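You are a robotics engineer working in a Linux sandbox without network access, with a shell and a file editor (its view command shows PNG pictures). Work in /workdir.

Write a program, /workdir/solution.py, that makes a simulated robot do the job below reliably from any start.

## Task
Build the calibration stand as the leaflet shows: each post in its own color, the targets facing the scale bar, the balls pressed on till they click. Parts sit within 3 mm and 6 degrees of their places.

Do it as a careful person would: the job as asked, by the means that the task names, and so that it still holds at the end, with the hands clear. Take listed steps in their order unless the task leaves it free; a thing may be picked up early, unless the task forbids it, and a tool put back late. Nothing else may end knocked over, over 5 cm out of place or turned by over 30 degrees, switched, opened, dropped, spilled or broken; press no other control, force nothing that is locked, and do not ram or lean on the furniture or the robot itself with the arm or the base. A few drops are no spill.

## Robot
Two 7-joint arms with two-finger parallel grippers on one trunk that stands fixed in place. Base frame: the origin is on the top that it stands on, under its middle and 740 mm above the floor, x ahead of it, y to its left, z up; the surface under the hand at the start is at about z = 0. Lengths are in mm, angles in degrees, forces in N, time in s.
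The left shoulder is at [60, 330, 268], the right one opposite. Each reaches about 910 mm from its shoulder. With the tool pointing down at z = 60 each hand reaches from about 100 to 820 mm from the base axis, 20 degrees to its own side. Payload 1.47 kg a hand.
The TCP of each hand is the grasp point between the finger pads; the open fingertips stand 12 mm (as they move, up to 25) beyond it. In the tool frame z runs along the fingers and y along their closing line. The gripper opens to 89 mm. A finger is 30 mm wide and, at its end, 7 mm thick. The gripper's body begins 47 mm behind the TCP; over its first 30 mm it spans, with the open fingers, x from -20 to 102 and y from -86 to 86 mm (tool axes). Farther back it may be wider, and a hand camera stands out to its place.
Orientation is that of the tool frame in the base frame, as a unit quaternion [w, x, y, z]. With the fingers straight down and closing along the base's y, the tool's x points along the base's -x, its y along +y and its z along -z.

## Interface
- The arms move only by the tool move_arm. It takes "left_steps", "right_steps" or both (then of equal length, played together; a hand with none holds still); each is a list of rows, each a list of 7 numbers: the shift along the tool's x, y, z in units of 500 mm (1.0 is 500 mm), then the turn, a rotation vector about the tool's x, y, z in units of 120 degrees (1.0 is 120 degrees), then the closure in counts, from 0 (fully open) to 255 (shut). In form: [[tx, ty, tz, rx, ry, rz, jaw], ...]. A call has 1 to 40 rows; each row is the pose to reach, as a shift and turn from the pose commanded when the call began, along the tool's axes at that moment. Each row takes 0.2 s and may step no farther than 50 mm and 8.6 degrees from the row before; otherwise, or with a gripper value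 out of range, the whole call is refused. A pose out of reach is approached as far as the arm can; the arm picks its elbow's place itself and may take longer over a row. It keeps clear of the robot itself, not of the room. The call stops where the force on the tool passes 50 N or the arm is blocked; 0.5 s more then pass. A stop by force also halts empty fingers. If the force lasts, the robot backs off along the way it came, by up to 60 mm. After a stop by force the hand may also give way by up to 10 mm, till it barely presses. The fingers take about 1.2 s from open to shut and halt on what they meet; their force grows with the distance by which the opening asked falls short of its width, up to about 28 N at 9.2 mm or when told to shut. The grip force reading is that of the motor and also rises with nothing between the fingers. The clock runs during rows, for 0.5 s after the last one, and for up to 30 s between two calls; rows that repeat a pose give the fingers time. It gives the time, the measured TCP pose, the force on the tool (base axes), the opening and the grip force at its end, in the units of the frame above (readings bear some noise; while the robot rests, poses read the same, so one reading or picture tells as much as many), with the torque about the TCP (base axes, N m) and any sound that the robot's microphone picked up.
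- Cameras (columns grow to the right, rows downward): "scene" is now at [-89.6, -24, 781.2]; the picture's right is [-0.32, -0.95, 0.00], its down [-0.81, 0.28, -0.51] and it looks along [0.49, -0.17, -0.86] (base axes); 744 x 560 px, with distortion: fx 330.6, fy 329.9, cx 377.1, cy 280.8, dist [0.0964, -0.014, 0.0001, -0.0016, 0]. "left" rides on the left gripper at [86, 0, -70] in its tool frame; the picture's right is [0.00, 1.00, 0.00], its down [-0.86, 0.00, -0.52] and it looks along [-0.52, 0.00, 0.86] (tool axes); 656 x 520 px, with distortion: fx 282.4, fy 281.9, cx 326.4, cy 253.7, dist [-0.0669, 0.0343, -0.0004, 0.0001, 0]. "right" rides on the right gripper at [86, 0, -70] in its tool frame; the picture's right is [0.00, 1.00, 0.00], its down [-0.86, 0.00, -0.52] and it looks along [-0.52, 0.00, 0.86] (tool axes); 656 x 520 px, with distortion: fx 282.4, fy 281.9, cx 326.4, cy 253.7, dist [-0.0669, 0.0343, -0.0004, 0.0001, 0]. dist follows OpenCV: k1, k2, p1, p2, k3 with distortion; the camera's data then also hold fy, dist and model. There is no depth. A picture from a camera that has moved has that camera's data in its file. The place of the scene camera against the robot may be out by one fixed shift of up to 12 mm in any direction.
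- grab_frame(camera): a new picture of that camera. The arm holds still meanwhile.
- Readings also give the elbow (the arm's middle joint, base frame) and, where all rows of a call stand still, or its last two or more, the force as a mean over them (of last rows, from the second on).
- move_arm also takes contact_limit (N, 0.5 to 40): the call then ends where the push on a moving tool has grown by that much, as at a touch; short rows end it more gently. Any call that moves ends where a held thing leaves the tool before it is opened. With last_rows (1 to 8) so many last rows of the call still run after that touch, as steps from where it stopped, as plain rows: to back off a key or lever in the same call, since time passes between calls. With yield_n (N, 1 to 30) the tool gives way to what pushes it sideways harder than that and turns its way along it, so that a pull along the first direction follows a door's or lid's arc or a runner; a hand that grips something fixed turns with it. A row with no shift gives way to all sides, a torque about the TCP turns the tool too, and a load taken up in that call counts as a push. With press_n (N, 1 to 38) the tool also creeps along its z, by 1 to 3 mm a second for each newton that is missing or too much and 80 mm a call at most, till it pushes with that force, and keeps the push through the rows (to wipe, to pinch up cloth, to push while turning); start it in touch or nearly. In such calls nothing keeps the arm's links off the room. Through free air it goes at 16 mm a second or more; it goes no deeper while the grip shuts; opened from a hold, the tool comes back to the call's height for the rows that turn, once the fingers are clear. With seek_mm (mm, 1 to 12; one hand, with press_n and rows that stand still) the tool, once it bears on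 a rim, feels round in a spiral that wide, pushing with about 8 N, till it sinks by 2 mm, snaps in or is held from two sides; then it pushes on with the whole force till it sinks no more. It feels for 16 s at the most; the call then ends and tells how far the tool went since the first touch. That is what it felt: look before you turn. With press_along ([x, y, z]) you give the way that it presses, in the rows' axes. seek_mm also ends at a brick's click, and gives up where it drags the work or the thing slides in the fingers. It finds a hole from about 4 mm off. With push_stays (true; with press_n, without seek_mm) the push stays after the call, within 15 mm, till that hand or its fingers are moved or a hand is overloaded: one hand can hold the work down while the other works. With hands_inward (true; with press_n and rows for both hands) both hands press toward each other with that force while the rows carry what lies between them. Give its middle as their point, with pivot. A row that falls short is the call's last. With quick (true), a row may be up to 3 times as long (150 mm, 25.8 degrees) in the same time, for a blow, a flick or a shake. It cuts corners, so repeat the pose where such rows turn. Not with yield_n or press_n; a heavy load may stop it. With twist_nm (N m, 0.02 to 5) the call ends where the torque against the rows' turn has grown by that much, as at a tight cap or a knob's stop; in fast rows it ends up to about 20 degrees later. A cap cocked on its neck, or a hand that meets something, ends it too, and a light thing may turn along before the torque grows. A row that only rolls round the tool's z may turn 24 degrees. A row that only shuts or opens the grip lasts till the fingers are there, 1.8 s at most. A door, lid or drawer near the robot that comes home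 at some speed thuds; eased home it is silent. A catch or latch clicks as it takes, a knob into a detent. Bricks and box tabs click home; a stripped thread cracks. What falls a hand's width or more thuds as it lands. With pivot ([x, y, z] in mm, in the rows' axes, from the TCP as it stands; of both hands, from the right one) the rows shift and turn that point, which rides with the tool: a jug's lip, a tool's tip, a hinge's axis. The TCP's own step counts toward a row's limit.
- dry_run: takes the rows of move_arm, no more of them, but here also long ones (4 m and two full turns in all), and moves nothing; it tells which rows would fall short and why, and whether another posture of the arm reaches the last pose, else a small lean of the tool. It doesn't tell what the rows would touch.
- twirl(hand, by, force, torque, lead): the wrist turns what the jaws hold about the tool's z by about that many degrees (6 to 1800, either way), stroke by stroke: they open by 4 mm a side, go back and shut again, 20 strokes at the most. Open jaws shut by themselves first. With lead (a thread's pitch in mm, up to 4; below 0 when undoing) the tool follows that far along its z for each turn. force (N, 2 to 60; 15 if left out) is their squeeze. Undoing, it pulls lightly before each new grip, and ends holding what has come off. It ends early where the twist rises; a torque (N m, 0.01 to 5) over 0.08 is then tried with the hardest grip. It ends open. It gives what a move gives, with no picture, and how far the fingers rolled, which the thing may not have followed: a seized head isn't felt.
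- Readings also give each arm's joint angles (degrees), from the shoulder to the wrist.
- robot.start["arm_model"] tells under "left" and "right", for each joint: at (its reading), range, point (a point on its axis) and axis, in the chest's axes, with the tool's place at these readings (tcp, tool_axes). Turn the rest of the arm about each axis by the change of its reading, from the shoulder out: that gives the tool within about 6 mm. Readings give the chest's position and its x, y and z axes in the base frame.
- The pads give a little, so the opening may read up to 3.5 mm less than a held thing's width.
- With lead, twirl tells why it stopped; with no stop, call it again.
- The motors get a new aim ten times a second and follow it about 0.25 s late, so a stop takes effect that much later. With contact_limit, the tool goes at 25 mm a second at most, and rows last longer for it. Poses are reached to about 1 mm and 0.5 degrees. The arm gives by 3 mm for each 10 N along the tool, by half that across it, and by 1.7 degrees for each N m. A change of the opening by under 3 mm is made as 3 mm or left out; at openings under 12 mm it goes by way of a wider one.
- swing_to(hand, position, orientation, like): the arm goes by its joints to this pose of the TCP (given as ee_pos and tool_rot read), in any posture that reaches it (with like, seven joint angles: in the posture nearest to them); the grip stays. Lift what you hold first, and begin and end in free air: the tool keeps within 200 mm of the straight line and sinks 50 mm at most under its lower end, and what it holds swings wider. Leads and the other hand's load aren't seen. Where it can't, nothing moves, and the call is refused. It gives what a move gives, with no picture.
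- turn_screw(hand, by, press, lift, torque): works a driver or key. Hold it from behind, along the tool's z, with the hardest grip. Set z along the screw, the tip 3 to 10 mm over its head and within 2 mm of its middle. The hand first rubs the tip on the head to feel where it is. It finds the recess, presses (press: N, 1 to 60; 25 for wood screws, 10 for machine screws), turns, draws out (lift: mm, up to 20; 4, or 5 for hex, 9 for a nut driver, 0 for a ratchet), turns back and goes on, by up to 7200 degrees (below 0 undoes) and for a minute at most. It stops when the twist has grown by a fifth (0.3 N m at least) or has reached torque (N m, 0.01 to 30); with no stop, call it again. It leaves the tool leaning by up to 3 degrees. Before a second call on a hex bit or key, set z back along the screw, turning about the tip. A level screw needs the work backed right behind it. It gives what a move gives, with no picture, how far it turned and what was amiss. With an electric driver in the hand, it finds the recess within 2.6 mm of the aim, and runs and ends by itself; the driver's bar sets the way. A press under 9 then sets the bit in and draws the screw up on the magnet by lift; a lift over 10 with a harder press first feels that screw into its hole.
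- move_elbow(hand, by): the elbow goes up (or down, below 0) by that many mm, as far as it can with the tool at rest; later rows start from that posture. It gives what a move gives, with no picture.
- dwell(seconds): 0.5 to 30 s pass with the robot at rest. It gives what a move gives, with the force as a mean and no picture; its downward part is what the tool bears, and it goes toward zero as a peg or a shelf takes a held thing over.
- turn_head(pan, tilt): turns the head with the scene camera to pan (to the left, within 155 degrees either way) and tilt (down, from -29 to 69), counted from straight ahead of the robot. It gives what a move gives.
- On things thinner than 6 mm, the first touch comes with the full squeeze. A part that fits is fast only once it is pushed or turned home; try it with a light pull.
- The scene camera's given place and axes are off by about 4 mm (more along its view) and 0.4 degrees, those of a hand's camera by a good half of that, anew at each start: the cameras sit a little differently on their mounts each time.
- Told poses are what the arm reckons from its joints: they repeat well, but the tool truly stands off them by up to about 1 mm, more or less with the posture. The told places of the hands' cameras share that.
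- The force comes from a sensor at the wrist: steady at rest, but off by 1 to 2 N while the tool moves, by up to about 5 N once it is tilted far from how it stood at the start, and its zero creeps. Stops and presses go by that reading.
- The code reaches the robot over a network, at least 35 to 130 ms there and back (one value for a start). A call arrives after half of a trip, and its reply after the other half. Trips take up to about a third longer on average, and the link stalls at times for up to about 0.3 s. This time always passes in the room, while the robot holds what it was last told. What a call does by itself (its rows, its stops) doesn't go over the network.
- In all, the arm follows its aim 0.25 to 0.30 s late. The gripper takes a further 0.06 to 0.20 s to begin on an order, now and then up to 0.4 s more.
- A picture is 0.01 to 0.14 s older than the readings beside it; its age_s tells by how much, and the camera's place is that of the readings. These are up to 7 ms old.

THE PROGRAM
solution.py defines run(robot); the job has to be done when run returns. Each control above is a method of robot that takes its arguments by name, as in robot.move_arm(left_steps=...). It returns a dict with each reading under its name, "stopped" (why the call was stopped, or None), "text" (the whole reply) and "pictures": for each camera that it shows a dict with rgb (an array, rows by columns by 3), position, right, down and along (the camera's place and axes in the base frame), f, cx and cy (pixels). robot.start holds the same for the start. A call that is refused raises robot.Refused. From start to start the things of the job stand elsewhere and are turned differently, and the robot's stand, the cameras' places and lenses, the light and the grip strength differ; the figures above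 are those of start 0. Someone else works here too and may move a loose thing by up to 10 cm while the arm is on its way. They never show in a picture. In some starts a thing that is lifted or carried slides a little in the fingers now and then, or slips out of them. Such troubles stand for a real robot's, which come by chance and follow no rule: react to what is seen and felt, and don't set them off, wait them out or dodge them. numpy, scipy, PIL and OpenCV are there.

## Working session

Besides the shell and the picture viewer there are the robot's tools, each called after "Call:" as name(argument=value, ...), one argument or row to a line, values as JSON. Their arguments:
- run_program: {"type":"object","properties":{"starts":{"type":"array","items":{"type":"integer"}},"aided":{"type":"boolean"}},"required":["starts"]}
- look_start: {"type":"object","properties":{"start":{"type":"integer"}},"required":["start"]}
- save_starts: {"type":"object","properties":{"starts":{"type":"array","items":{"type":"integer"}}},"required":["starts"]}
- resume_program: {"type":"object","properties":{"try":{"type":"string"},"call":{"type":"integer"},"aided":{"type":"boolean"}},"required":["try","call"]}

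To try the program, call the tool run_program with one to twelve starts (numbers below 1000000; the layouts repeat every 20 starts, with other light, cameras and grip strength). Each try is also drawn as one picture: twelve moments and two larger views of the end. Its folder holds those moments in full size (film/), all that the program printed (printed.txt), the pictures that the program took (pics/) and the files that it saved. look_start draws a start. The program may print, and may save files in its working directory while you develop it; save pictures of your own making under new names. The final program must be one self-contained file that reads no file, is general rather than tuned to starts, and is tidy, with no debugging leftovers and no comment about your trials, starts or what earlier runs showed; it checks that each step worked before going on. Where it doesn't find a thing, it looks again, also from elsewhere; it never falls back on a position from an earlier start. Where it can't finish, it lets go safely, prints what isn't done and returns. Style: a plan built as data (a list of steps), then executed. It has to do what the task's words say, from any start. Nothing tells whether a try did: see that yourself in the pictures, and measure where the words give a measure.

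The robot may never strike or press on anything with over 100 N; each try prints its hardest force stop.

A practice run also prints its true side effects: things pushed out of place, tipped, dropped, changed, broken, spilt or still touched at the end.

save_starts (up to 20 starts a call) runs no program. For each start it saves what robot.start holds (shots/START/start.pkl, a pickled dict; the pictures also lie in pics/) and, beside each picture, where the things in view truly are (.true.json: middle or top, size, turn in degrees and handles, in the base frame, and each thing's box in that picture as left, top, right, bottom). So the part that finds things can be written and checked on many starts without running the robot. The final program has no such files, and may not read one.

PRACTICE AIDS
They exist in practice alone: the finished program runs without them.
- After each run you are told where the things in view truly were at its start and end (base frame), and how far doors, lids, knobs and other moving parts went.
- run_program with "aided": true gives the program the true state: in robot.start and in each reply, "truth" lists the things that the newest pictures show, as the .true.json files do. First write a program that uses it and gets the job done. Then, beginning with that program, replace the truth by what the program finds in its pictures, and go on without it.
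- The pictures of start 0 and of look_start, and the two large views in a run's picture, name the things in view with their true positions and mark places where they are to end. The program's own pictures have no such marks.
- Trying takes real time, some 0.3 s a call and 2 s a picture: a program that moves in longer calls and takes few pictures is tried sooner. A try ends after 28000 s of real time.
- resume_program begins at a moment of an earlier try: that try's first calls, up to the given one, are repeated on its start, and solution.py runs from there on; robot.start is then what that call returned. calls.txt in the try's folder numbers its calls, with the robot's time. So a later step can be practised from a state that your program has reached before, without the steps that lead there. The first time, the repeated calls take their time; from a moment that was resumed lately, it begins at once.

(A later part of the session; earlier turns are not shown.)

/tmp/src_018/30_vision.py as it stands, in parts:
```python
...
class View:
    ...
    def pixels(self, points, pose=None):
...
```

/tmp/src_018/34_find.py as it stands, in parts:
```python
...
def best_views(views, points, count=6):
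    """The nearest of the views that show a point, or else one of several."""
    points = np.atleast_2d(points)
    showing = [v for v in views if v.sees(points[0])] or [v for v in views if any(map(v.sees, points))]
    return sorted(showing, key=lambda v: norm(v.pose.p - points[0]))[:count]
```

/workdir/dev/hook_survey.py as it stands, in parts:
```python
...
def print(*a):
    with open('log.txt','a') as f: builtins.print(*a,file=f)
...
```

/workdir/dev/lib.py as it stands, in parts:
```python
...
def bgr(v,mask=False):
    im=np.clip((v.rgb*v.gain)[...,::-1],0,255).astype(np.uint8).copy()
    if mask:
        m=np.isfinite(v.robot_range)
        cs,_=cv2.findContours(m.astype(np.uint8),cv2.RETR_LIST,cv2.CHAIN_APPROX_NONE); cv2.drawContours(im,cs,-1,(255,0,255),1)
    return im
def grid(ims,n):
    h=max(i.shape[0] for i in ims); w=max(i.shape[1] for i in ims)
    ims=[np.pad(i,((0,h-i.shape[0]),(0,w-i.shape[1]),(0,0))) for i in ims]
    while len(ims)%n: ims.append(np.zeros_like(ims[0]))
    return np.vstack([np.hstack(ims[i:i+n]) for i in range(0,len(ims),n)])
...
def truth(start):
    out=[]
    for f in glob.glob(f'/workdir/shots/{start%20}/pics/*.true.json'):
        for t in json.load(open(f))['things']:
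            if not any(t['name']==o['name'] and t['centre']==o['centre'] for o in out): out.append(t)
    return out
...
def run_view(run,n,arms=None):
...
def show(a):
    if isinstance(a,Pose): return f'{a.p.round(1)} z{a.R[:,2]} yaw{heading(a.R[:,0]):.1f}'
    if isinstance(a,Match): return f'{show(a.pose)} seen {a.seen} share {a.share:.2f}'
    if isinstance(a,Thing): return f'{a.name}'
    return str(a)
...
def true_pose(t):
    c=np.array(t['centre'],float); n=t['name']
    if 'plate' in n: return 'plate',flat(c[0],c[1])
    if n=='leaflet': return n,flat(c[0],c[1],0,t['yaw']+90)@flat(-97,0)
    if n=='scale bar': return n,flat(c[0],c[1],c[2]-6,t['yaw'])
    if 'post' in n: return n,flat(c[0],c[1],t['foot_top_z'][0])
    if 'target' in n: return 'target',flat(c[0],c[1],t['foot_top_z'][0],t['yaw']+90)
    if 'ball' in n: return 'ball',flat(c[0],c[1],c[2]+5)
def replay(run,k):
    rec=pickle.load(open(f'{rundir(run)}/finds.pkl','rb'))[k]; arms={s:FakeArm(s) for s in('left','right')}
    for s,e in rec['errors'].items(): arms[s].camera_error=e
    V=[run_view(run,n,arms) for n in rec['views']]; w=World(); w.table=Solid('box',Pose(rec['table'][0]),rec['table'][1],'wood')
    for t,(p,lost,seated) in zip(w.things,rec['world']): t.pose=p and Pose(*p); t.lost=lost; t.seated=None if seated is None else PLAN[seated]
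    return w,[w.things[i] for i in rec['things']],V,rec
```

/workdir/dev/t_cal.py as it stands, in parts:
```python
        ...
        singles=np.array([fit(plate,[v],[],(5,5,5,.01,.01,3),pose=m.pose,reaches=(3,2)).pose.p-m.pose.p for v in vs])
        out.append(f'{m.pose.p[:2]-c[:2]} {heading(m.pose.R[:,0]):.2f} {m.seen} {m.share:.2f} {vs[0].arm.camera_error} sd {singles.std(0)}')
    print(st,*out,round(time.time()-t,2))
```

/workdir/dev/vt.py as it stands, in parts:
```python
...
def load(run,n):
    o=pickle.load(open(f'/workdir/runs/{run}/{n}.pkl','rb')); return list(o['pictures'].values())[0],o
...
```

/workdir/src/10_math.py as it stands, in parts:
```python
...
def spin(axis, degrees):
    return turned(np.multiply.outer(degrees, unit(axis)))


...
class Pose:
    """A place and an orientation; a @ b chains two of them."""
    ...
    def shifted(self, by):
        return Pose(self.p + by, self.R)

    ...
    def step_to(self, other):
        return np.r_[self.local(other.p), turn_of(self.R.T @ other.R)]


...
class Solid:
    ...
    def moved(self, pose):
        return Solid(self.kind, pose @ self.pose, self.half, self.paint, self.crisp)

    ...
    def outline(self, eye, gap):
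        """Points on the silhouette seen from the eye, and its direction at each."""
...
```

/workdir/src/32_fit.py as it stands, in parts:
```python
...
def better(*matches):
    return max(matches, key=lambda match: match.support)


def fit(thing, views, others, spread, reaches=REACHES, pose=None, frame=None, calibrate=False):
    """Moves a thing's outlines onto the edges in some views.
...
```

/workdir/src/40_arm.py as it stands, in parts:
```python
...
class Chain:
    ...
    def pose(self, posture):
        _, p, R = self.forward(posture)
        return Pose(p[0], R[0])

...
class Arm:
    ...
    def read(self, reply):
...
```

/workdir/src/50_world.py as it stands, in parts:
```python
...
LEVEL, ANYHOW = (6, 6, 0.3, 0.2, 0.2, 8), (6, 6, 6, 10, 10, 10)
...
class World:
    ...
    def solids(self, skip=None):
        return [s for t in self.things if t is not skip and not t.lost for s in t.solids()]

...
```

Call:
run_program(
  starts=[92,93,94,95,96,97,98,99,100,101,102,103],
)

```text
start 92: the program ran to its end; ended at 650 s after 347 calls; force stops 0; side effects: none; picture: runs/021_start92/film.png
truly, at the start (base frame, mm): blue post middle [280.0, 415.0, 64.0], turned -90.0 degrees; red post middle [280.0, 355.0, 49.0], turned -90.0 degrees; yellow post middle [280.0, 295.0, 79.0], turned -90.0 degrees; checkered target middle [210.0, 395.0, 43.0], turned -90.0 degrees; checkered target middle [210.0, 315.0, 43.0], turned -90.0 degrees; scale bar middle [355.0, 80.0, 6.0], turned 109.0 degrees; white ball middle [368.0, -116.0, 24.0], turned 27.0 degrees; white ball middle [97.0, 22.0, 24.0], turned 20.0 degrees; white ball middle [128.0, -169.0, 24.0], turned 30.0 degrees; leaflet middle [542.0, 102.0, 133.0], turned -94.0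 degrees; calibration plate middle [225.0, 100.0, 20.0], turned -90.0 degrees
truly, at the end (base frame, mm): blue post middle [260.0, 15.0, 73.0], turned -179.0 degrees; red post middle [260.0, 185.0, 58.0], turned -74.0 degrees; yellow post middle [265.0, 100.0, 88.0], turned -107.0 degrees; checkered target middle [217.0, 52.0, 52.0], turned -90.0 degrees; checkered target middle [217.0, 148.0, 52.0], turned -90.0 degrees; scale bar middle [177.0, 100.0, 24.0], turned 90.0 degrees; white ball middle [260.0, 185.0, 112.0], turned -30.0 degrees; white ball middle [265.0, 100.0, 172.0], turned 63.0 degrees; white ball middle [260.0, 15.0, 142.0], turned 95.0 degrees
Going back over it: the fingers met something above the scale bar.
The stand is built and checked.

start 93: the program ran to its end; ended at 661 s after 353 calls; force stops 0; side effects: none; picture: runs/021_start93/film.png
truly, at the start (base frame, mm): blue post middle [330.0, 415.0, 64.0], turned -90.0 degrees; red post middle [330.0, 355.0, 49.0], turned -90.0 degrees; yellow post middle [330.0, 295.0, 79.0], turned -90.0 degrees; checkered target middle [260.0, 395.0, 43.0], turned -90.0 degrees; checkered target middle [260.0, 315.0, 43.0], turned -90.0 degrees; scale bar middle [335.0, -313.0, 6.0], turned 173.0 degrees; white ball middle [423.0, 161.0, 24.0], turned 87.0 degrees; white ball middle [149.0, -74.0, 24.0], turned 8.0 degrees; white ball middle [215.0, -65.0, 24.0], turned -84.0 degrees; leaflet middle [588.0, -20.0, 133.0], turned -84.0 degrees; calibration plate middle [275.0, 100.0, 20.0], turned -90.0 degrees
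truly, at the end (base frame, mm): blue post middle [310.0, 15.0, 73.0], turned 133.0 degrees; red post middle [310.0, 185.0, 58.0], turned -105.0 degrees; yellow post middle [315.0, 100.0, 88.0], turned -44.0 degrees; checkered target middle [267.0, 148.0, 52.0], turned -90.0 degrees; checkered target middle [267.0, 52.0, 52.0], turned -90.0 degrees; scale bar middle [227.0, 100.0, 24.0], turned -90.0 degrees; white ball middle [310.0, 185.0, 112.0], turned 92.0 degrees; white ball middle [315.0, 100.0, 172.0], turned 9.0 degrees; white ball middle [310.0, 15.0, 142.0], turned 60.0 degrees
Going back over it: the scale bar slipped out of the fingers.
The stand is built and checked.

start 94: the program ran to its end; ended at 840 s after 416 calls; force stops 0; side effects: none; picture: runs/021_start94/film.png
truly, at the start (base frame, mm): blue post middle [380.0, 315.0, 64.0], turned -90.0 degrees; red post middle [380.0, 255.0, 49.0], turned -90.0 degrees; yellow post middle [380.0, 195.0, 79.0], turned -90.0 degrees; checkered target middle [310.0, 295.0, 43.0], turned -90.0 degrees; checkered target middle [310.0, 215.0, 43.0], turned -90.0 degrees; scale bar middle [321.0, -244.0, 6.0], turned -75.0 degrees; white ball middle [189.0, -301.0, 24.0], turned 29.0 degrees; white ball middle [293.0, -393.0, 24.0], turned 49.0 degrees; white ball middle [532.0, -303.0, 24.0], turned 59.0 degrees; leaflet middle [614.0, 26.0, 133.0], turned -106.0 degrees; calibration plate middle [325.0, 0.0, 20.0], turned -90.0 degrees
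truly, at the end (base frame, mm): blue post middle [360.0, -85.0, 73.0], turned 132.0 degrees; red post middle [360.0, 85.0, 58.0], turned -75.0 degrees; yellow post middle [365.0, 0.0, 88.0], turned -44.0 degrees; checkered target middle [317.0, 48.0, 52.0], turned -90.0 degrees; checkered target middle [315.0, -48.0, 52.0], turned -90.0 degrees; scale bar middle [277.0, 0.0, 24.0], turned 90.0 degrees; white ball middle [365.0, 0.0, 172.0], turned -165.0 degrees; white ball middle [360.0, -85.0, 142.0], turned -96.0 degrees; white ball middle [360.0, 85.0, 112.0], turned 97.0 degrees
Going back over it: the target doesn't seem to sit right.
Going back over it: the target faces another way.
Going back over it: the target doesn't seem to sit right.
Going back over it: the target faces another way.
Going back over it: the target faces another way.
The stand is built and checked.

start 95: the program ran to its end; ended at 621 s after 329 calls; force stops 0; side effects: none; picture: runs/021_start95/film.png
truly, at the start (base frame, mm): blue post middle [330.0, 265.0, 64.0], turned -90.0 degrees; red post middle [330.0, 205.0, 49.0], turned -90.0 degrees; yellow post middle [330.0, 145.0, 79.0], turned -90.0 degrees; checkered target middle [260.0, 245.0, 43.0], turned -90.0 degrees; checkered target middle [260.0, 165.0, 43.0], turned -90.0 degrees; scale bar middle [331.0, -469.0, 6.0], turned 26.0 degrees; white ball middle [423.0, -32.0, 24.0], turned 87.0 degrees; white ball middle [129.0, -187.0, 24.0], turned 110.0 degrees; white ball middle [396.0, -103.0, 24.0], turned 93.0 degrees; leaflet middle [594.0, -39.0, 133.0], turned -99.0 degrees; calibration plate middle [275.0, -50.0, 20.0], turned -90.0 degrees; camera lens middle [640.0, 530.0,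 40.0], turned -90.0 degrees
truly, at the end (base frame, mm): blue post middle [310.0, -135.0, 73.0], turned -151.0 degrees; red post middle [310.0, 35.0, 58.0], turned -146.0 degrees; yellow post middle [315.0, -50.0, 88.0], turned -121.0 degrees; checkered target middle [267.0, -2.0, 52.0], turned -90.0 degrees; checkered target middle [267.0, -98.0, 52.0], turned -91.0 degrees; scale bar middle [227.0, -50.0, 24.0], turned 90.0 degrees; white ball middle [310.0, 35.0, 112.0], turned 67.0 degrees; white ball middle [315.0, -50.0, 172.0], turned -15.0 degrees; white ball middle [310.0, -135.0, 142.0], turned 57.0 degrees
The stand is built and checked.

start 96: the program ran to its end; ended at 595 s after 330 calls; force stops 0; side effects: none; picture: runs/021_start96/film.png
truly, at the start (base frame, mm): blue post middle [380.0, 315.0, 64.0], turned -90.0 degrees; red post middle [380.0, 255.0, 49.0], turned -90.0 degrees; yellow post middle [380.0, 195.0, 79.0], turned -90.0 degrees; checkered target middle [310.0, 295.0, 43.0], turned -90.0 degrees; checkered target middle [310.0, 215.0, 43.0], turned -90.0 degrees; scale bar middle [336.0, -404.0, 6.0], turned -76.0 degrees; white ball middle [291.0, -256.0, 24.0], turned -149.0 degrees; white ball middle [481.0, -304.0, 24.0], turned -30.0 degrees; white ball middle [298.0, -181.0, 24.0], turned 133.0 degrees; leaflet middle [622.0, 2.0, 133.0], turned -88.0 degrees; calibration plate middle [325.0, 0.0, 20.0], turned -90.0 degrees
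truly, at the end (base frame, mm): blue post middle [360.0, -85.0, 73.0], turned -119.0 degrees; red post middle [360.0, 85.0, 58.0], turned -120.0 degrees; yellow post middle [365.0, 0.0, 88.0], turned -136.0 degrees; checkered target middle [317.0, 48.0, 52.0], turned -90.0 degrees; checkered target middle [317.0, -48.0, 52.0], turned -90.0 degrees; scale bar middle [277.0, 0.0, 24.0], turned -90.0 degrees; white ball middle [360.0, -85.0, 142.0], turned -147.0 degrees; white ball middle [365.0, 0.0, 172.0], turned -20.0 degrees; white ball middle [360.0, 85.0, 112.0], turned 136.0 degrees
The stand is built and checked.

start 97: the program ran to its end; ended at 689 s after 357 calls; force stops 0; side effects: none; picture: runs/021_start97/film.png
truly, at the start (base frame, mm): blue post middle [280.0, 315.0, 64.0], turned -90.0 degrees; red post middle [280.0, 255.0, 49.0], turned -90.0 degrees; yellow post middle [280.0, 195.0, 79.0], turned -90.0 degrees; checkered target middle [210.0, 295.0, 43.0], turned -90.0 degrees; checkered target middle [210.0, 215.0, 43.0], turned -90.0 degrees; scale bar middle [222.0, -299.0, 6.0], turned -79.0 degrees; white ball middle [63.0, -151.0, 24.0], turned -17.0 degrees; white ball middle [93.0, -219.0, 24.0], turned 109.0 degrees; white ball middle [300.0, -186.0, 33.0], turned 74.0 degrees; leaflet middle [556.0, -11.0, 133.0], turned -71.0 degrees; calibration plate middle [225.0, 0.0, 20.0], turned -90.0 degrees; camera lens middle [590.0, 580.0, 40.0], turned -90.0 degrees
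truly, at the end (base frame, mm): blue post middle [260.0, -85.0, 73.0], turned 177.0 degrees; red post middle [260.0, 85.0, 58.0], turned 136.0 degrees; yellow post middle [265.0, 0.0, 88.0], turned -168.0 degrees; checkered target middle [217.0, 48.0, 52.0], turned -90.0 degrees; checkered target middle [217.0, -48.0, 52.0], turned -90.0 degrees; scale bar middle [177.0, 0.0, 24.0], turned 90.0 degrees; white ball middle [260.0, -85.0, 142.0], turned 149.0 degrees; white ball middle [265.0, 0.0, 172.0], turned -166.0 degrees; white ball middle [260.0, 85.0, 112.0], turned 132.0 degrees
Going back over it: the blue post has turned in the fingers.
Going back over it: the blue post slipped out of the fingers.
The stand is built and checked.

start 98: the program ran to its end; ended at 614 s after 329 calls; force stops 0; side effects: none; picture: runs/021_start98/film.png
truly, at the start (base frame, mm): blue post middle [380.0, 165.0, 64.0], turned -90.0 degrees; red post middle [380.0, 105.0, 49.0], turned -90.0 degrees; yellow post middle [380.0, 45.0, 79.0], turned -90.0 degrees; checkered target middle [310.0, 145.0, 43.0], turned -90.0 degrees; checkered target middle [310.0, 65.0, 43.0], turned -90.0 degrees; scale bar middle [308.0, -397.0, 6.0], turned -69.0 degrees; white ball middle [234.0, -326.0, 24.0], turned -175.0 degrees; white ball middle [110.0, -460.0, 24.0], turned -17.0 degrees; white ball middle [464.0, -213.0, 24.0], turned -3.0 degrees; leaflet middle [649.0, -126.0, 133.0], turned -86.0 degrees; calibration plate middle [325.0, -150.0, 20.0], turned -90.0 degrees
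truly, at the end (base frame, mm): blue post middle [360.0, -235.0, 73.0], turned -117.0 degrees; red post middle [360.0, -65.0, 58.0], turned -179.0 degrees; yellow post middle [365.0, -150.0, 88.0], turned -75.0 degrees; checkered target middle [317.0, -102.0, 52.0], turned -90.0 degrees; checkered target middle [317.0, -198.0, 52.0], turned -90.0 degrees; scale bar middle [277.0, -150.0, 24.0], turned 90.0 degrees; white ball middle [360.0, -235.0, 142.0], turned 139.0 degrees; white ball middle [365.0, -150.0, 172.0], turned 37.0 degrees; white ball middle [360.0, -65.0, 112.0], turned -79.0 degrees
The stand is built and checked.

start 99: the program ran to its end; ended at 621 s after 337 calls; force stops 0; side effects: none; picture: runs/021_start99/film.png
truly, at the start (base frame, mm): blue post middle [330.0, 415.0, 64.0], turned -90.0 degrees; red post middle [330.0, 355.0, 49.0], turned -90.0 degrees; yellow post middle [330.0, 295.0, 79.0], turned -90.0 degrees; checkered target middle [260.0, 395.0, 43.0], turned -90.0 degrees; checkered target middle [260.0, 315.0, 43.0], turned -90.0 degrees; scale bar middle [120.0, -171.0, 6.0], turned 54.0 degrees; white ball middle [126.0, 9.0, 24.0], turned -31.0 degrees; white ball middle [222.0, -206.0, 24.0], turned -99.0 degrees; white ball middle [289.0, -318.0, 24.0], turned 68.0 degrees; leaflet middle [524.0, 28.0, 133.0], turned -78.0 degrees; calibration plate middle [275.0, 100.0, 20.0], turned -90.0 degrees
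truly, at the end (base frame, mm): blue post middle [310.0, 15.0, 73.0], turned -77.0 degrees; red post middle [310.0, 185.0, 58.0], turned -95.0 degrees; yellow post middle [315.0, 100.0, 88.0], turned 168.0 degrees; checkered target middle [267.0, 148.0, 52.0], turned -90.0 degrees; checkered target middle [267.0, 52.0, 52.0], turned -90.0 degrees; scale bar middle [227.0, 100.0, 24.0], turned -90.0 degrees; white ball middle [310.0, 185.0, 112.0], turned -163.0 degrees; white ball middle [310.0, 15.0, 142.0], turned -85.0 degrees; white ball middle [315.0, 100.0, 172.0], turned -179.0 degrees
The stand is built and checked.

start 100: the program ran to its end; ended at 603 s after 326 calls; force stops 0; side effects: none; picture: runs/021_start100/film.png
truly, at the start (base frame, mm): blue post middle [380.0, 165.0, 64.0], turned -90.0 degrees; red post middle [380.0, 105.0, 49.0], turned -90.0 degrees; yellow post middle [380.0, 45.0, 79.0], turned -90.0 degrees; checkered target middle [310.0, 145.0, 43.0], turned -90.0 degrees; checkered target middle [310.0, 65.0, 43.0], turned -90.0 degrees; scale bar middle [329.0, -564.0, 6.0], turned 11.0 degrees; white ball middle [468.0, -217.0, 24.0], turned 122.0 degrees; white ball middle [231.0, -416.0, 24.0], turned -72.0 degrees; white ball middle [200.0, -216.0, 24.0], turned 55.0 degrees; leaflet middle [639.0, -266.0, 133.0], turned -83.0 degrees; calibration plate middle [325.0, -150.0, 20.0], turned -90.0 degrees; camera lens middle [690.0, 430.0, 40.0], turned -90.0 degrees
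truly, at the end (base frame, mm): blue post middle [360.0, -235.0, 73.0], turned 152.0 degrees; red post middle [360.0, -65.0, 58.0], turned -121.0 degrees; yellow post middle [365.0, -150.0, 88.0], turned -74.0 degrees; checkered target middle [317.0, -102.0, 52.0], turned -91.0 degrees; checkered target middle [317.0, -198.0, 52.0], turned -90.0 degrees; scale bar middle [277.0, -150.0, 24.0], turned 90.0 degrees; white ball middle [360.0, -65.0, 112.0], turned -147.0 degrees; white ball middle [365.0, -150.0, 172.0], turned 87.0 degrees; white ball middle [360.0, -235.0, 142.0], turned 128.0 degrees
The stand is built and checked.

start 101: the program ran to its end; ended at 578 s after 316 calls; force stops 0; side effects: none; picture: runs/021_start101/film.png
truly, at the start (base frame, mm): blue post middle [380.0, 265.0, 64.0], turned -90.0 degrees; red post middle [380.0, 205.0, 49.0], turned -90.0 degrees; yellow post middle [380.0, 145.0, 79.0], turned -90.0 degrees; checkered target middle [310.0, 245.0, 43.0], turned -90.0 degrees; checkered target middle [310.0, 165.0, 43.0], turned -90.0 degrees; scale bar middle [172.0, -332.0, 6.0], turned 89.0 degrees; white ball middle [464.0, -218.0, 24.0], turned 63.0 degrees; white ball middle [209.0, -9.0, 24.0], turned -58.0 degrees; white ball middle [429.0, -349.0, 24.0], turned -64.0 degrees; leaflet middle [652.0, -46.0, 133.0], turned -87.0 degrees; calibration plate middle [325.0, -50.0, 20.0], turned -90.0 degrees
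truly, at the end (base frame, mm): blue post middle [360.0, -135.0, 73.0], turned -120.0 degrees; red post middle [360.0, 35.0, 58.0], turned -165.0 degrees; yellow post middle [365.0, -50.0, 88.0], turned 180.0 degrees; checkered target middle [317.0, -2.0, 52.0], turned -90.0 degrees; checkered target middle [317.0, -98.0, 52.0], turned -90.0 degrees; scale bar middle [277.0, -50.0, 24.0], turned -90.0 degrees; white ball middle [360.0, -135.0, 142.0], turned -114.0 degrees; white ball middle [360.0, 35.0, 112.0], turned -111.0 degrees; white ball middle [365.0, -50.0, 172.0], turned 23.0 degrees
The stand is built and checked.

start 102: the program ran to its end; ended at 588 s after 321 calls; force stops 0; side effects: none; picture: runs/021_start102/film.png
truly, at the start (base frame, mm): blue post middle [330.0, 215.0, 64.0], turned -90.0 degrees; red post middle [330.0, 155.0, 49.0], turned -90.0 degrees; yellow post middle [330.0, 95.0, 79.0], turned -90.0 degrees; checkered target middle [260.0, 195.0, 43.0], turned -90.0 degrees; checkered target middle [260.0, 115.0, 43.0], turned -90.0 degrees; scale bar middle [415.0, -171.0, 6.0], turned 94.0 degrees; white ball middle [403.0, -77.0, 24.0], turned -45.0 degrees; white ball middle [311.0, -420.0, 33.0], turned -93.0 degrees; white ball middle [239.0, -438.0, 24.0], turned -92.0 degrees; leaflet middle [621.0, -152.0, 133.0], turned -79.0 degrees; calibration plate middle [275.0, -100.0, 20.0], turned -90.0 degrees
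truly, at the end (base frame, mm): blue post middle [310.0, -185.0, 73.0], turned 124.0 degrees; red post middle [310.0, -15.0, 58.0], turned 120.0 degrees; yellow post middle [315.0, -100.0, 88.0], turned -105.0 degrees; checkered target middle [267.0, -52.0, 52.0], turned -90.0 degrees; checkered target middle [267.0, -148.0, 52.0], turned -90.0 degrees; scale bar middle [227.0, -100.0, 24.0], turned 90.0 degrees; white ball middle [310.0, -15.0, 112.0], turned -90.0 degrees; white ball middle [310.0, -185.0, 142.0], turned -44.0 degrees; white ball middle [315.0, -100.0, 172.0], turned 17.0 degrees
The stand is built and checked.

start 103: the program ran to its end; ended at 994 s after 471 calls; force stops 0; side effects: none; picture: runs/021_start103/film.png
truly, at the start (base frame, mm): blue post middle [380.0, 165.0, 64.0], turned -90.0 degrees; red post middle [380.0, 105.0, 49.0], turned -90.0 degrees; yellow post middle [380.0, 45.0, 79.0], turned -90.0 degrees; checkered target middle [310.0, 145.0, 43.0], turned -90.0 degrees; checkered target middle [310.0, 65.0, 43.0], turned -90.0 degrees; scale bar middle [173.0, -520.0, 6.0], turned 14.0 degrees; white ball middle [241.0, -389.0, 24.0], turned 16.0 degrees; white ball middle [167.0, -386.0, 24.0], turned 106.0 degrees; white ball middle [395.0, -459.0, 33.0], turned 88.0 degrees; leaflet middle [591.0, -199.0, 133.0], turned -85.0 degrees; calibration plate middle [325.0, -150.0, 20.0], turned -90.0 degrees
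truly, at the end (base frame, mm): blue post middle [353.0, -239.0, 73.0], turned -60.0 degrees; red post middle [359.0, -69.0, 58.0], turned -47.0 degrees; yellow post middle [361.0, -154.0, 88.0], turned -126.0 degrees; checkered target middle [315.0, -105.0, 52.0], turned -92.0 degrees; checkered target middle [312.0, -200.0, 52.0], turned -93.0 degrees; scale bar middle [273.0, -151.0, 24.0], turned 88.0 degrees; white ball middle [359.0, -69.0, 112.0], turned 26.0 degrees; white ball middle [361.0, -154.0, 172.0], turned 127.0 degrees; white ball middle [353.0, -239.0, 142.0], turned 37.0 degrees
Going back over it: there is no way to take the scale bar.
Going back over it: the blue post is not where it was.
The stand is built and checked.
```

```bash
cd /workdir && export OMP_NUM_THREADS=1 OPENBLAS_NUM_THREADS=1 && cat > dev/brief.sh <<'EOF'
#!/bin/bash
# brief.sh run from to
grep "^carry\|^detour\|^shove\|^TROUBLE\|^found\|^sight\|^sunk\|STOP\|^insert\|^seek\|thud\|^again" /workdir/runs/$1/log.txt | sed -n "/$2/,/$3/p" | sed 's/the force on the tool changed by as much as was asked/touch/; s/  */ /g; s/ moved.*//; s/{.*}//; s/z\[[-0. ]* 1\. *\] //' | cut -c1-${4:-150}
EOF
chmod +x dev/brief.sh; dev/brief.sh 021_start103 "^TROUBLE there" "carry target in the left" | head -60
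```

```text
TROUBLE there is no way to take the scale bar 
found scale bar [488.2 -85.6 19.8] z[ 0.98 0.08 -0.18] yaw94.7 seen 306 share 0.76 
shove scale bar right [ 497.2 -189. 46. ] z[-0. 0. -1.] yaw-80.0 [ 488.5 -139.7 46. ] z[-0. 0. -1.] yaw-80.0 
 [121] t333 move_ r  [497.6, -189.1, 59.1] F [-0.3, -0.5, -0.1] op 0.0 STOP: row 13 : touch 
found scale bar [489.7 -94.5 24. ] z[ 1. 0.08 -0.04] yaw94.7 seen 306 share 0.75 
shove scale bar right [ 512.6 -190.5 67.9] z[ 0.04 -0.25 -0.97] yaw-80.0 [ 504. -141.2 67.9] z[ 0.04 -0.25 -0.97] yaw-80.0 
 [134] t391 move_ r  [511.4, -191.0, 79.4] F [-0.6, -0.2, 0.1] op 0.0 STOP: row 13 : touch 
found scale bar [502.8 -81.4 12. ] z[-0. 0. -1.] yaw-85.3 seen 147 share 0.94 
shove scale bar right [477.3 -23.1 35.7] z[ 0.04 -0.25 -0.97] yaw100.0 [486. -72.3 35.7] z[ 0.04 -0.25 -0.97] yaw100.0 
 [147] t429 move_ r  [476.5, -24.0, 35.3] F [-0.3, -0.8, 0.2] op 0.0 STOP: row 16 : touch 
found scale bar [ 172.7 -520. -0.1] yaw-166.1 seen 804 share 0.85 
carry scale bar on its pins right [ 166.4 -521.5 29.3] z[-0.2 -0.05 -0.98] yaw13.9 [ 277.7 -156.6 47.7] z[ 0. -0.21 -0.98] yaw90.0 6.2 
sight scale bar #201 [ 171.7 -520.2 -0.9] yaw-166.2 seen 498 share 0.99
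sight scale bar #206 [ 171.4 -520.9 -0.9] z[0.01 0. 1. ] yaw-166.3 seen 594 share 0.92
sight plate #214 [ 325.4 -150.3 -0. ] yaw0.0 seen 489 share 0.88
sight scale bar #214 [ 277.7 -151.3 86.4] yaw-89.9 seen 575 share 0.90
sight plate #216 [ 325.2 -149.9 0.2] yaw0.0 seen 550 share 0.74
sight scale bar #216 [ 277.5 -150.2 43.5] yaw-89.8 seen 619 share 0.90
 [217] t548 move_ r  [277.5, -157.0, 63.8] F [-0.2, -1.8, -1.3] op 23.9 STOP: row 8 : touch 
insert [ 0.31 -1.05 15.96] [-0.2 -1.8 -1.3] 
 [218] t549 move_ r  [277.5, -157.0, 63.5] F [-0.3, -3.4, -1.6] op 23.9 STOP: row 3 : touch 
again [ 0.31 -1.05 15.66] [-0.3 -3.4 -1.6] 
seek [-3.59 -2.85 -2.14] [-2.2 -7.7 9.1] 
sight plate #222 [ 321.9 -147.9 0.3] yaw-2.0 seen 642 share 0.56
sight scale bar #222 [ 273.8 -152.1 16.9] z[-0. 0.01 1. ] yaw-92.3 seen 500 share 1.00
carry target in the right slot, facing the bar right [309.8 65.4 68.5] z[-0. -0. -1.] yaw179.7 [ 312. -200.6 79. ] z[ 0. 0. -1.] yaw178.1 0.7 
sight target #227 [310.2 64.9 8. ] yaw-0.2 seen 322 share 0.95
sight target #232 [310.4 65.1 8.3] yaw0.6 seen 401 share 0.93
sight plate #240 [ 321.9 -152.7 0.5] yaw-1.8 seen 441 share 0.94
sight target #240 [ 313.3 -200.3 83.1] z[-0.02 -0. 1. ] yaw-1.7 seen 433 share 0.94
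sight plate #242 [ 321.8 -152.9 0.7] yaw-1.9 seen 397 share 0.95
sight target #242 [ 311.1 -201.2 39.9] z[0.01 0. 1. ] yaw-1.8 seen 446 share 0.96
insert [-0.22 0.13 -0.79] [ 0.1 -0.2 1.2] 
sight plate #246 [ 321.7 -152.8 0.7] yaw-1.9 seen 489 share 0.94
sight target #246 [ 311.7 -200.3 18.5] yaw-2.7 seen 318 share 0.97
carry target in the left slot, facing the bar left [309.9 145.3 68.8] z[ 0. 0.01 -1. ] yaw179.6 [ 315.3 -104.6 79.5] z[ 0. 0. -1.] yaw178.1 0.6 
```

```bash
cd /workdir && export OMP_NUM_THREADS=1 OPENBLAS_NUM_THREADS=1 && grep -n "leaflet\|scale bar\|^find" runs/021_start103/log.txt | grep -v "^[0-9]*:sight\|carry" | sed 's/  */ /g' | cut -c1-190 | awk '/scale bar|leaflet/' | head -30
```

```text
21:find 0 leaflet [7, 10, 13, 16, 21, 24, 27, 30] None 0.0 
22: candidate leaflet [ 500.1 -202.8 0.1] z[ 0. -0. 1.] yaw2.3 seen 778 share 0.58 41503 0.95 1.0 
23: candidate leaflet [ 703.9 -374.7 -0. ] z[-0. -0. 1.] yaw89.8 seen 163 share 0.28 24536 0.88 1.0 
24: candidate leaflet [704.5 15. -0.1] z[-0. 0. 1.] yaw-93.4 seen 239 share 0.17 16730 0.79 1.0 
25: candidate leaflet [ 500.4 -202. -0. ] z[-0. -0. 1.] yaw2.0 seen 779 share 0.59 41343 0.95 1.0 
26: candidate leaflet [ 695.8 -393.2 -0.1] z[ 0. -0. 1.] yaw85.8 seen 252 share 0.39 24327 0.87 1.0 
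27: candidate leaflet [ 720.6 -112.4 -0. ] z[0. 0. 1.] yaw-115.5 seen 125 share 0.32 20463 0.72 1.0 
28:found leaflet [ 500.1 -202.8 0.1] z[ 0. -0. 1.] yaw2.3 seen 778 share 0.58 
66:find 1 scale bar [7, 10, 13, 16, 21, 24, 27, 30, 33, 36, 39, 42, 49, 52, 55, 58] None 0.0 
67: candidate scale bar [485.7 -84.3 12.3] z[ 1. 0.09 -0. ] yaw95.1 seen 682 share 0.64 3150 0.96 1.0 
68: candidate scale bar [485.3 -80.7 12.2] z[1. 0.09 0. ] yaw-84.9 seen 668 share 0.62 3110 0.93 1.0 
69: candidate scale bar [ 488.7 -115.8 12.2] z[ 1. 0.09 -0. ] yaw95.1 seen 809 share 0.61 2693 1.0 1.0 
70: candidate scale bar [486.8 -93.9 12.2] z[ 1. 0.09 -0. ] yaw95.1 seen 759 share 0.60 3043 1.0 1.0 
71: candidate scale bar [485.8 -84.6 12.3] z[ 1. 0.09 -0. ] yaw-84.9 seen 684 share 0.64 3155 0.96 1.0 
72: candidate scale bar [ 172.5 -519.6 -0.1] z[-0. -0. 1.] yaw-166.1 seen 671 share 0.96 1923 0.94 1.0 
73:found scale bar [485.8 -84.6 12.3] z[ 1. 0.09 -0. ] yaw-84.9 seen 684 share 0.64 
90:find 2 scale bar [58, 36] [491.75 -84.02 12.27] 59.49999999999999 
91: candidate scale bar [485.7 -83.3 12.1] z[ 1. 0.09 -0. ] yaw-84.9 seen 280 share 0.64 989 0.96 1.0 
92: candidate scale bar [486. -87.7 12.1] z[1. 0.09 0. ] yaw95.2 seen 278 share 0.64 989 0.98 1.0 
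93: candidate scale bar [ 484.5 -106.6 36.4] z[ 0.99 0.03 -0.12] yaw93.2 seen 274 share 0.53 721 1.0 0.88 
94: candidate scale bar [470.7 -70.1 79.1] z[0.98 0.13 0.15] yaw-64.8 seen 247 share 0.44 659 1.0 0.88 
95: candidate scale bar [485.7 -83.3 12.1] z[ 1. 0.09 -0. ] yaw-84.9 seen 280 share 0.64 989 0.96 1.0 
96: candidate scale bar [486.5 -93.9 12. ] z[1. 0.09 0. ] yaw95.2 seen 277 share 0.64 941 1.0 1.0 
97: candidate scale bar [ 484.8 -115.1 96.2] z[-0.99 0.05 -0.16] yaw33.9 seen 414 share 0.36 714 1.0 0.88 
98: candidate scale bar [485.7 -77.5 81.2] z[-0.31 0.85 -0.42] yaw-61.9 seen 238 share 0.38 702 1.0 0.88 
99:found scale bar [485.7 -83.3 12.1] z[ 1. 0.09 -0. ] yaw-84.9 seen 280 share 0.64 
142:shove scale bar right [ 494.7 -186.5 38.3] z[-0. 0. -1.] yaw-80.0 [ 486.1 -137.3 38.3] z[-0. 0. -1.] yaw-80.0 
156:leads scale bar [99, 102] (array([492., -83., 12.]), 264) (array([ 502., -174., 83.]), 213) (array([ 498., -176., 26.]), 194) (array([492., -80., 18.]), 190) (array([ 502., -177., 91.]),
162:find 11 scale bar [106, 109] [491.66 -82.72 12.07] 59.49999999999999 
163: candidate scale bar [485.8 -83.4 15.8] z[0.99 0.07 0.1 ] yaw-85.8 seen 464 share 0.63 567 0.94 0.88 
```

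```bash
cd /workdir && export OMP_NUM_THREADS=1 OPENBLAS_NUM_THREADS=1 && grep "^sight leaf\|^found\|^calib" runs/021_start103/log.txt | head -9 | cut -c1-120; python3 - <<'EOF'
exec(open('/workdir/dev/lib.py').read())
print([ (t['name'],t['centre'],t['yaw']) for t in truth(3) if t['name']=='leaflet'], show([true_pose(t)[1] for t in truth(3) if t['name']=='leaflet'][0]))
w=run_view('021_start103',99).w; print(show(w.leaflet.pose))
ims=[]
for n in (10,24,58,99):
    v=run_view('021_start103',n); im=bgr(v)
    for s in w.leaflet.solids()[:1]:
        for u in v.pixels(s.outline(v.pose.p,2)[0]).round().astype(int): cv2.circle(im,tuple(map(int,u)),0,(0,0,255),-1)
    ims.append(im)
cv2.imwrite('/workdir/v/a.png',grid(ims,2))
EOF
```

```text
found leaflet [ 500.1 -202.8    0.1] z[ 0. -0.  1.] yaw2.3 seen 778 share 0.58 
found plate [ 325.7 -149.5    0.4] z[-0. -0.  1.] yaw0.0 seen 1179 share 0.80 
found rack [345.7 105.9   0.2] z[ 0. -0.  1.] yaw0.1 seen 626 share 0.85 
found peg strip [ 380.5 -405.3   -0. ] z[ 0. -0.  1.] yaw-0.1 seen 406 share 0.90 
found case [ 705.7 -717.1   -0. ] z[-0.  0.  1.] yaw11.1 seen 93 share 0.60 
found lens [693.7 432.4   0.1] z[-0. -0.  1.] yaw155.5 seen 116 share 0.98 
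calibrate right 6 [ 325.3 -150.     0.4] z[-0. -0.  1.] yaw-0.1 seen 2759 share 0.93 [-0.63 -1.51  4.41 -0.14  0.08 -0.0
calibrate left 6 [ 325.8 -150.     0.4] z[-0. -0.  1.] yaw0.1 seen 2518 share 0.91 [ 0.99 -2.54  3.12 -0.14 -0.01  0.03]
found scale bar [485.8 -84.6  12.3] z[ 1.    0.09 -0.  ] yaw-84.9 seen 684 share 0.64 
[('leaflet', [591.0, -199.0, 133.0], -85.0)] [ 494.4 -207.5    0. ] z[0. 0. 1.] yaw5.0
[ 500.7 -204.4    0.5] z[0.   0.01 1.  ] yaw3.3
```

View /workdir/v/a.png

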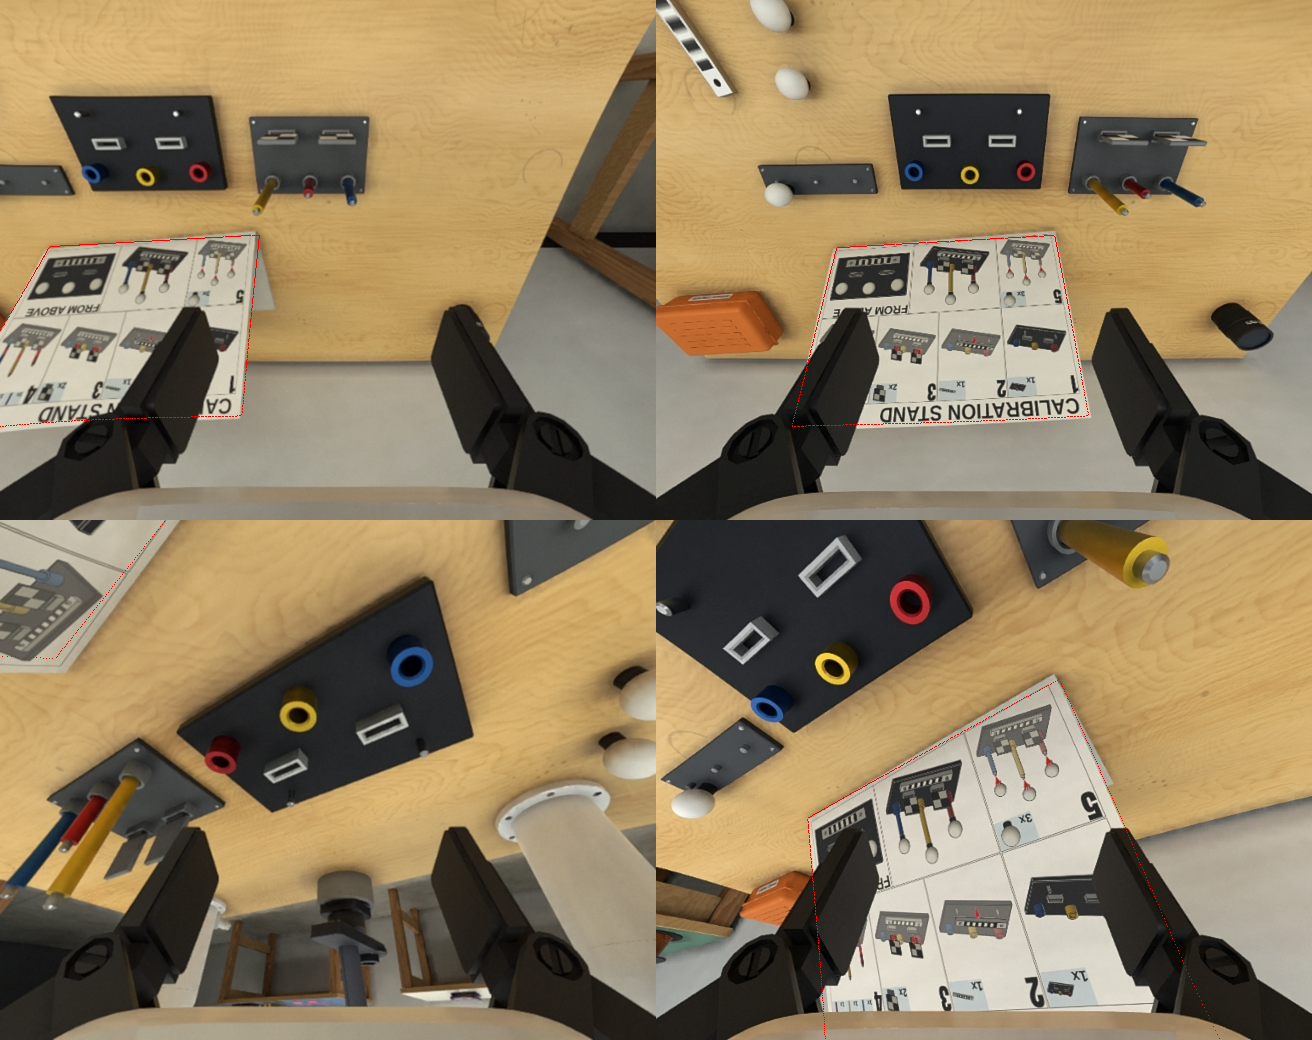

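```bash
cd /workdir && export OMP_NUM_THREADS=1 OPENBLAS_NUM_THREADS=1 && cat > dev/leaf_test.py <<'EOF'
exec(open('/workdir/dev/lib.py').read())
E=[]
for d in sorted(glob.glob('runs/01[2-9]_*')+glob.glob('runs/02*')):
    run=d.split('/')[-1]; st=int(run.split('start')[1])
    try: rec=pickle.load(open(d+'/finds.pkl','rb'))[1]
    except Exception: continue
    T=[true_pose(t)[1] for t in truth(st) if t['name']=='leaflet'][0]; P=Pose(*rec['world'][0][0]); e=T.step_to(P)[[0,1,5]]; E.append(e)
    if np.abs(e/[2.5,3,.8]).max()>1:
        w,things,V,rec=replay(run,1); views=best_views(V,w.leaflet.middle); S=w.solids(w.leaflet); t=time.time()
        m0=fit(w.leaflet,views,S,LEVEL); m=better(m0,*[fit(w.leaflet,views,S,LEVEL,pose=P.shifted(10*way)) for way in spin(Z,range(0,360,45))@X])
        print(run,e,f'{m0.share:.2f} ->',T.step_to(m.pose)[[0,1,5]],f'{m.share:.2f}',round(time.time()-t,1))
E=np.array(E); print(len(E),np.median(E,0),E.std(0))
EOF
python3 dev/leaf_test.py; grep -h "^found leaflet" runs/02*/log.txt | awk '{print $NF}' | sort | tr '\n' ' '
```

```text
012_start43 [ 5.27  3.36 -1.85] 0.77 -> [0.15 0.26 0.01] 0.93 1.3
015_start61 [ 2.63  0.6  -0.35] 1.00 -> [ 2.16  0.59 -0.33] 1.00 0.6
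017_start47 [ 2.82 -1.4  -0.38] 0.93 -> [ 0.54 -0.79 -0.27] 0.96 0.6
017_start65 [ 1.26 11.63 -0.21] 0.58 -> [ 1.36 -1.34 -0.27] 0.92 0.2
018_start54 [1.39 5.65 0.15] 0.70 -> [ 0.93 -1.74  0.22] 0.90 0.5
018_start67 [ 3.58  6.16 -0.66] 0.93 -> [ 0.73 -0.31 -0.18] 0.99 0.9
018_start70 [ 5.36  3.97 -0.17] 0.72 -> [ 0.55  0.33 -0.2 ] 0.96 0.5
019_start76 [ 2.54  1.41 -0.43] 0.90 -> [ 2.17  1.36 -0.48] 0.90 0.5
020_start83 [ 3.81  1.26 -0.84] 0.90 -> [ 1.7   0.3  -0.04] 0.90 1.0
020_start85 [-0.04  9.23 -0.11] 0.66 -> [-0.14 -0.19 -0.29] 0.95 0.3
020_start87 [ 2.69 -0.78 -0.64] 0.92 -> [ 0.2   1.39 -0.72] 0.99 0.3
021_start103 [ 6.62  2.49 -1.68] 0.79 -> [ 1.72 -0.3   0.01] 0.86 0.4
021_start94 [2.83 8.4  0.2 ] 0.74 -> [12.6   6.42  0.28] 0.92 0.8
71 [ 1.18  0.38 -0.17] [1.21 2.34 0.44]
0.57 0.58 0.58 0.62 0.66 0.69 0.71 0.75 0.75 0.76 0.80 0.81 0.83 0.84 0.84 0.85 0.85 0.87 0.89 0.90 0.91 0.96 0.96 0.98 
```

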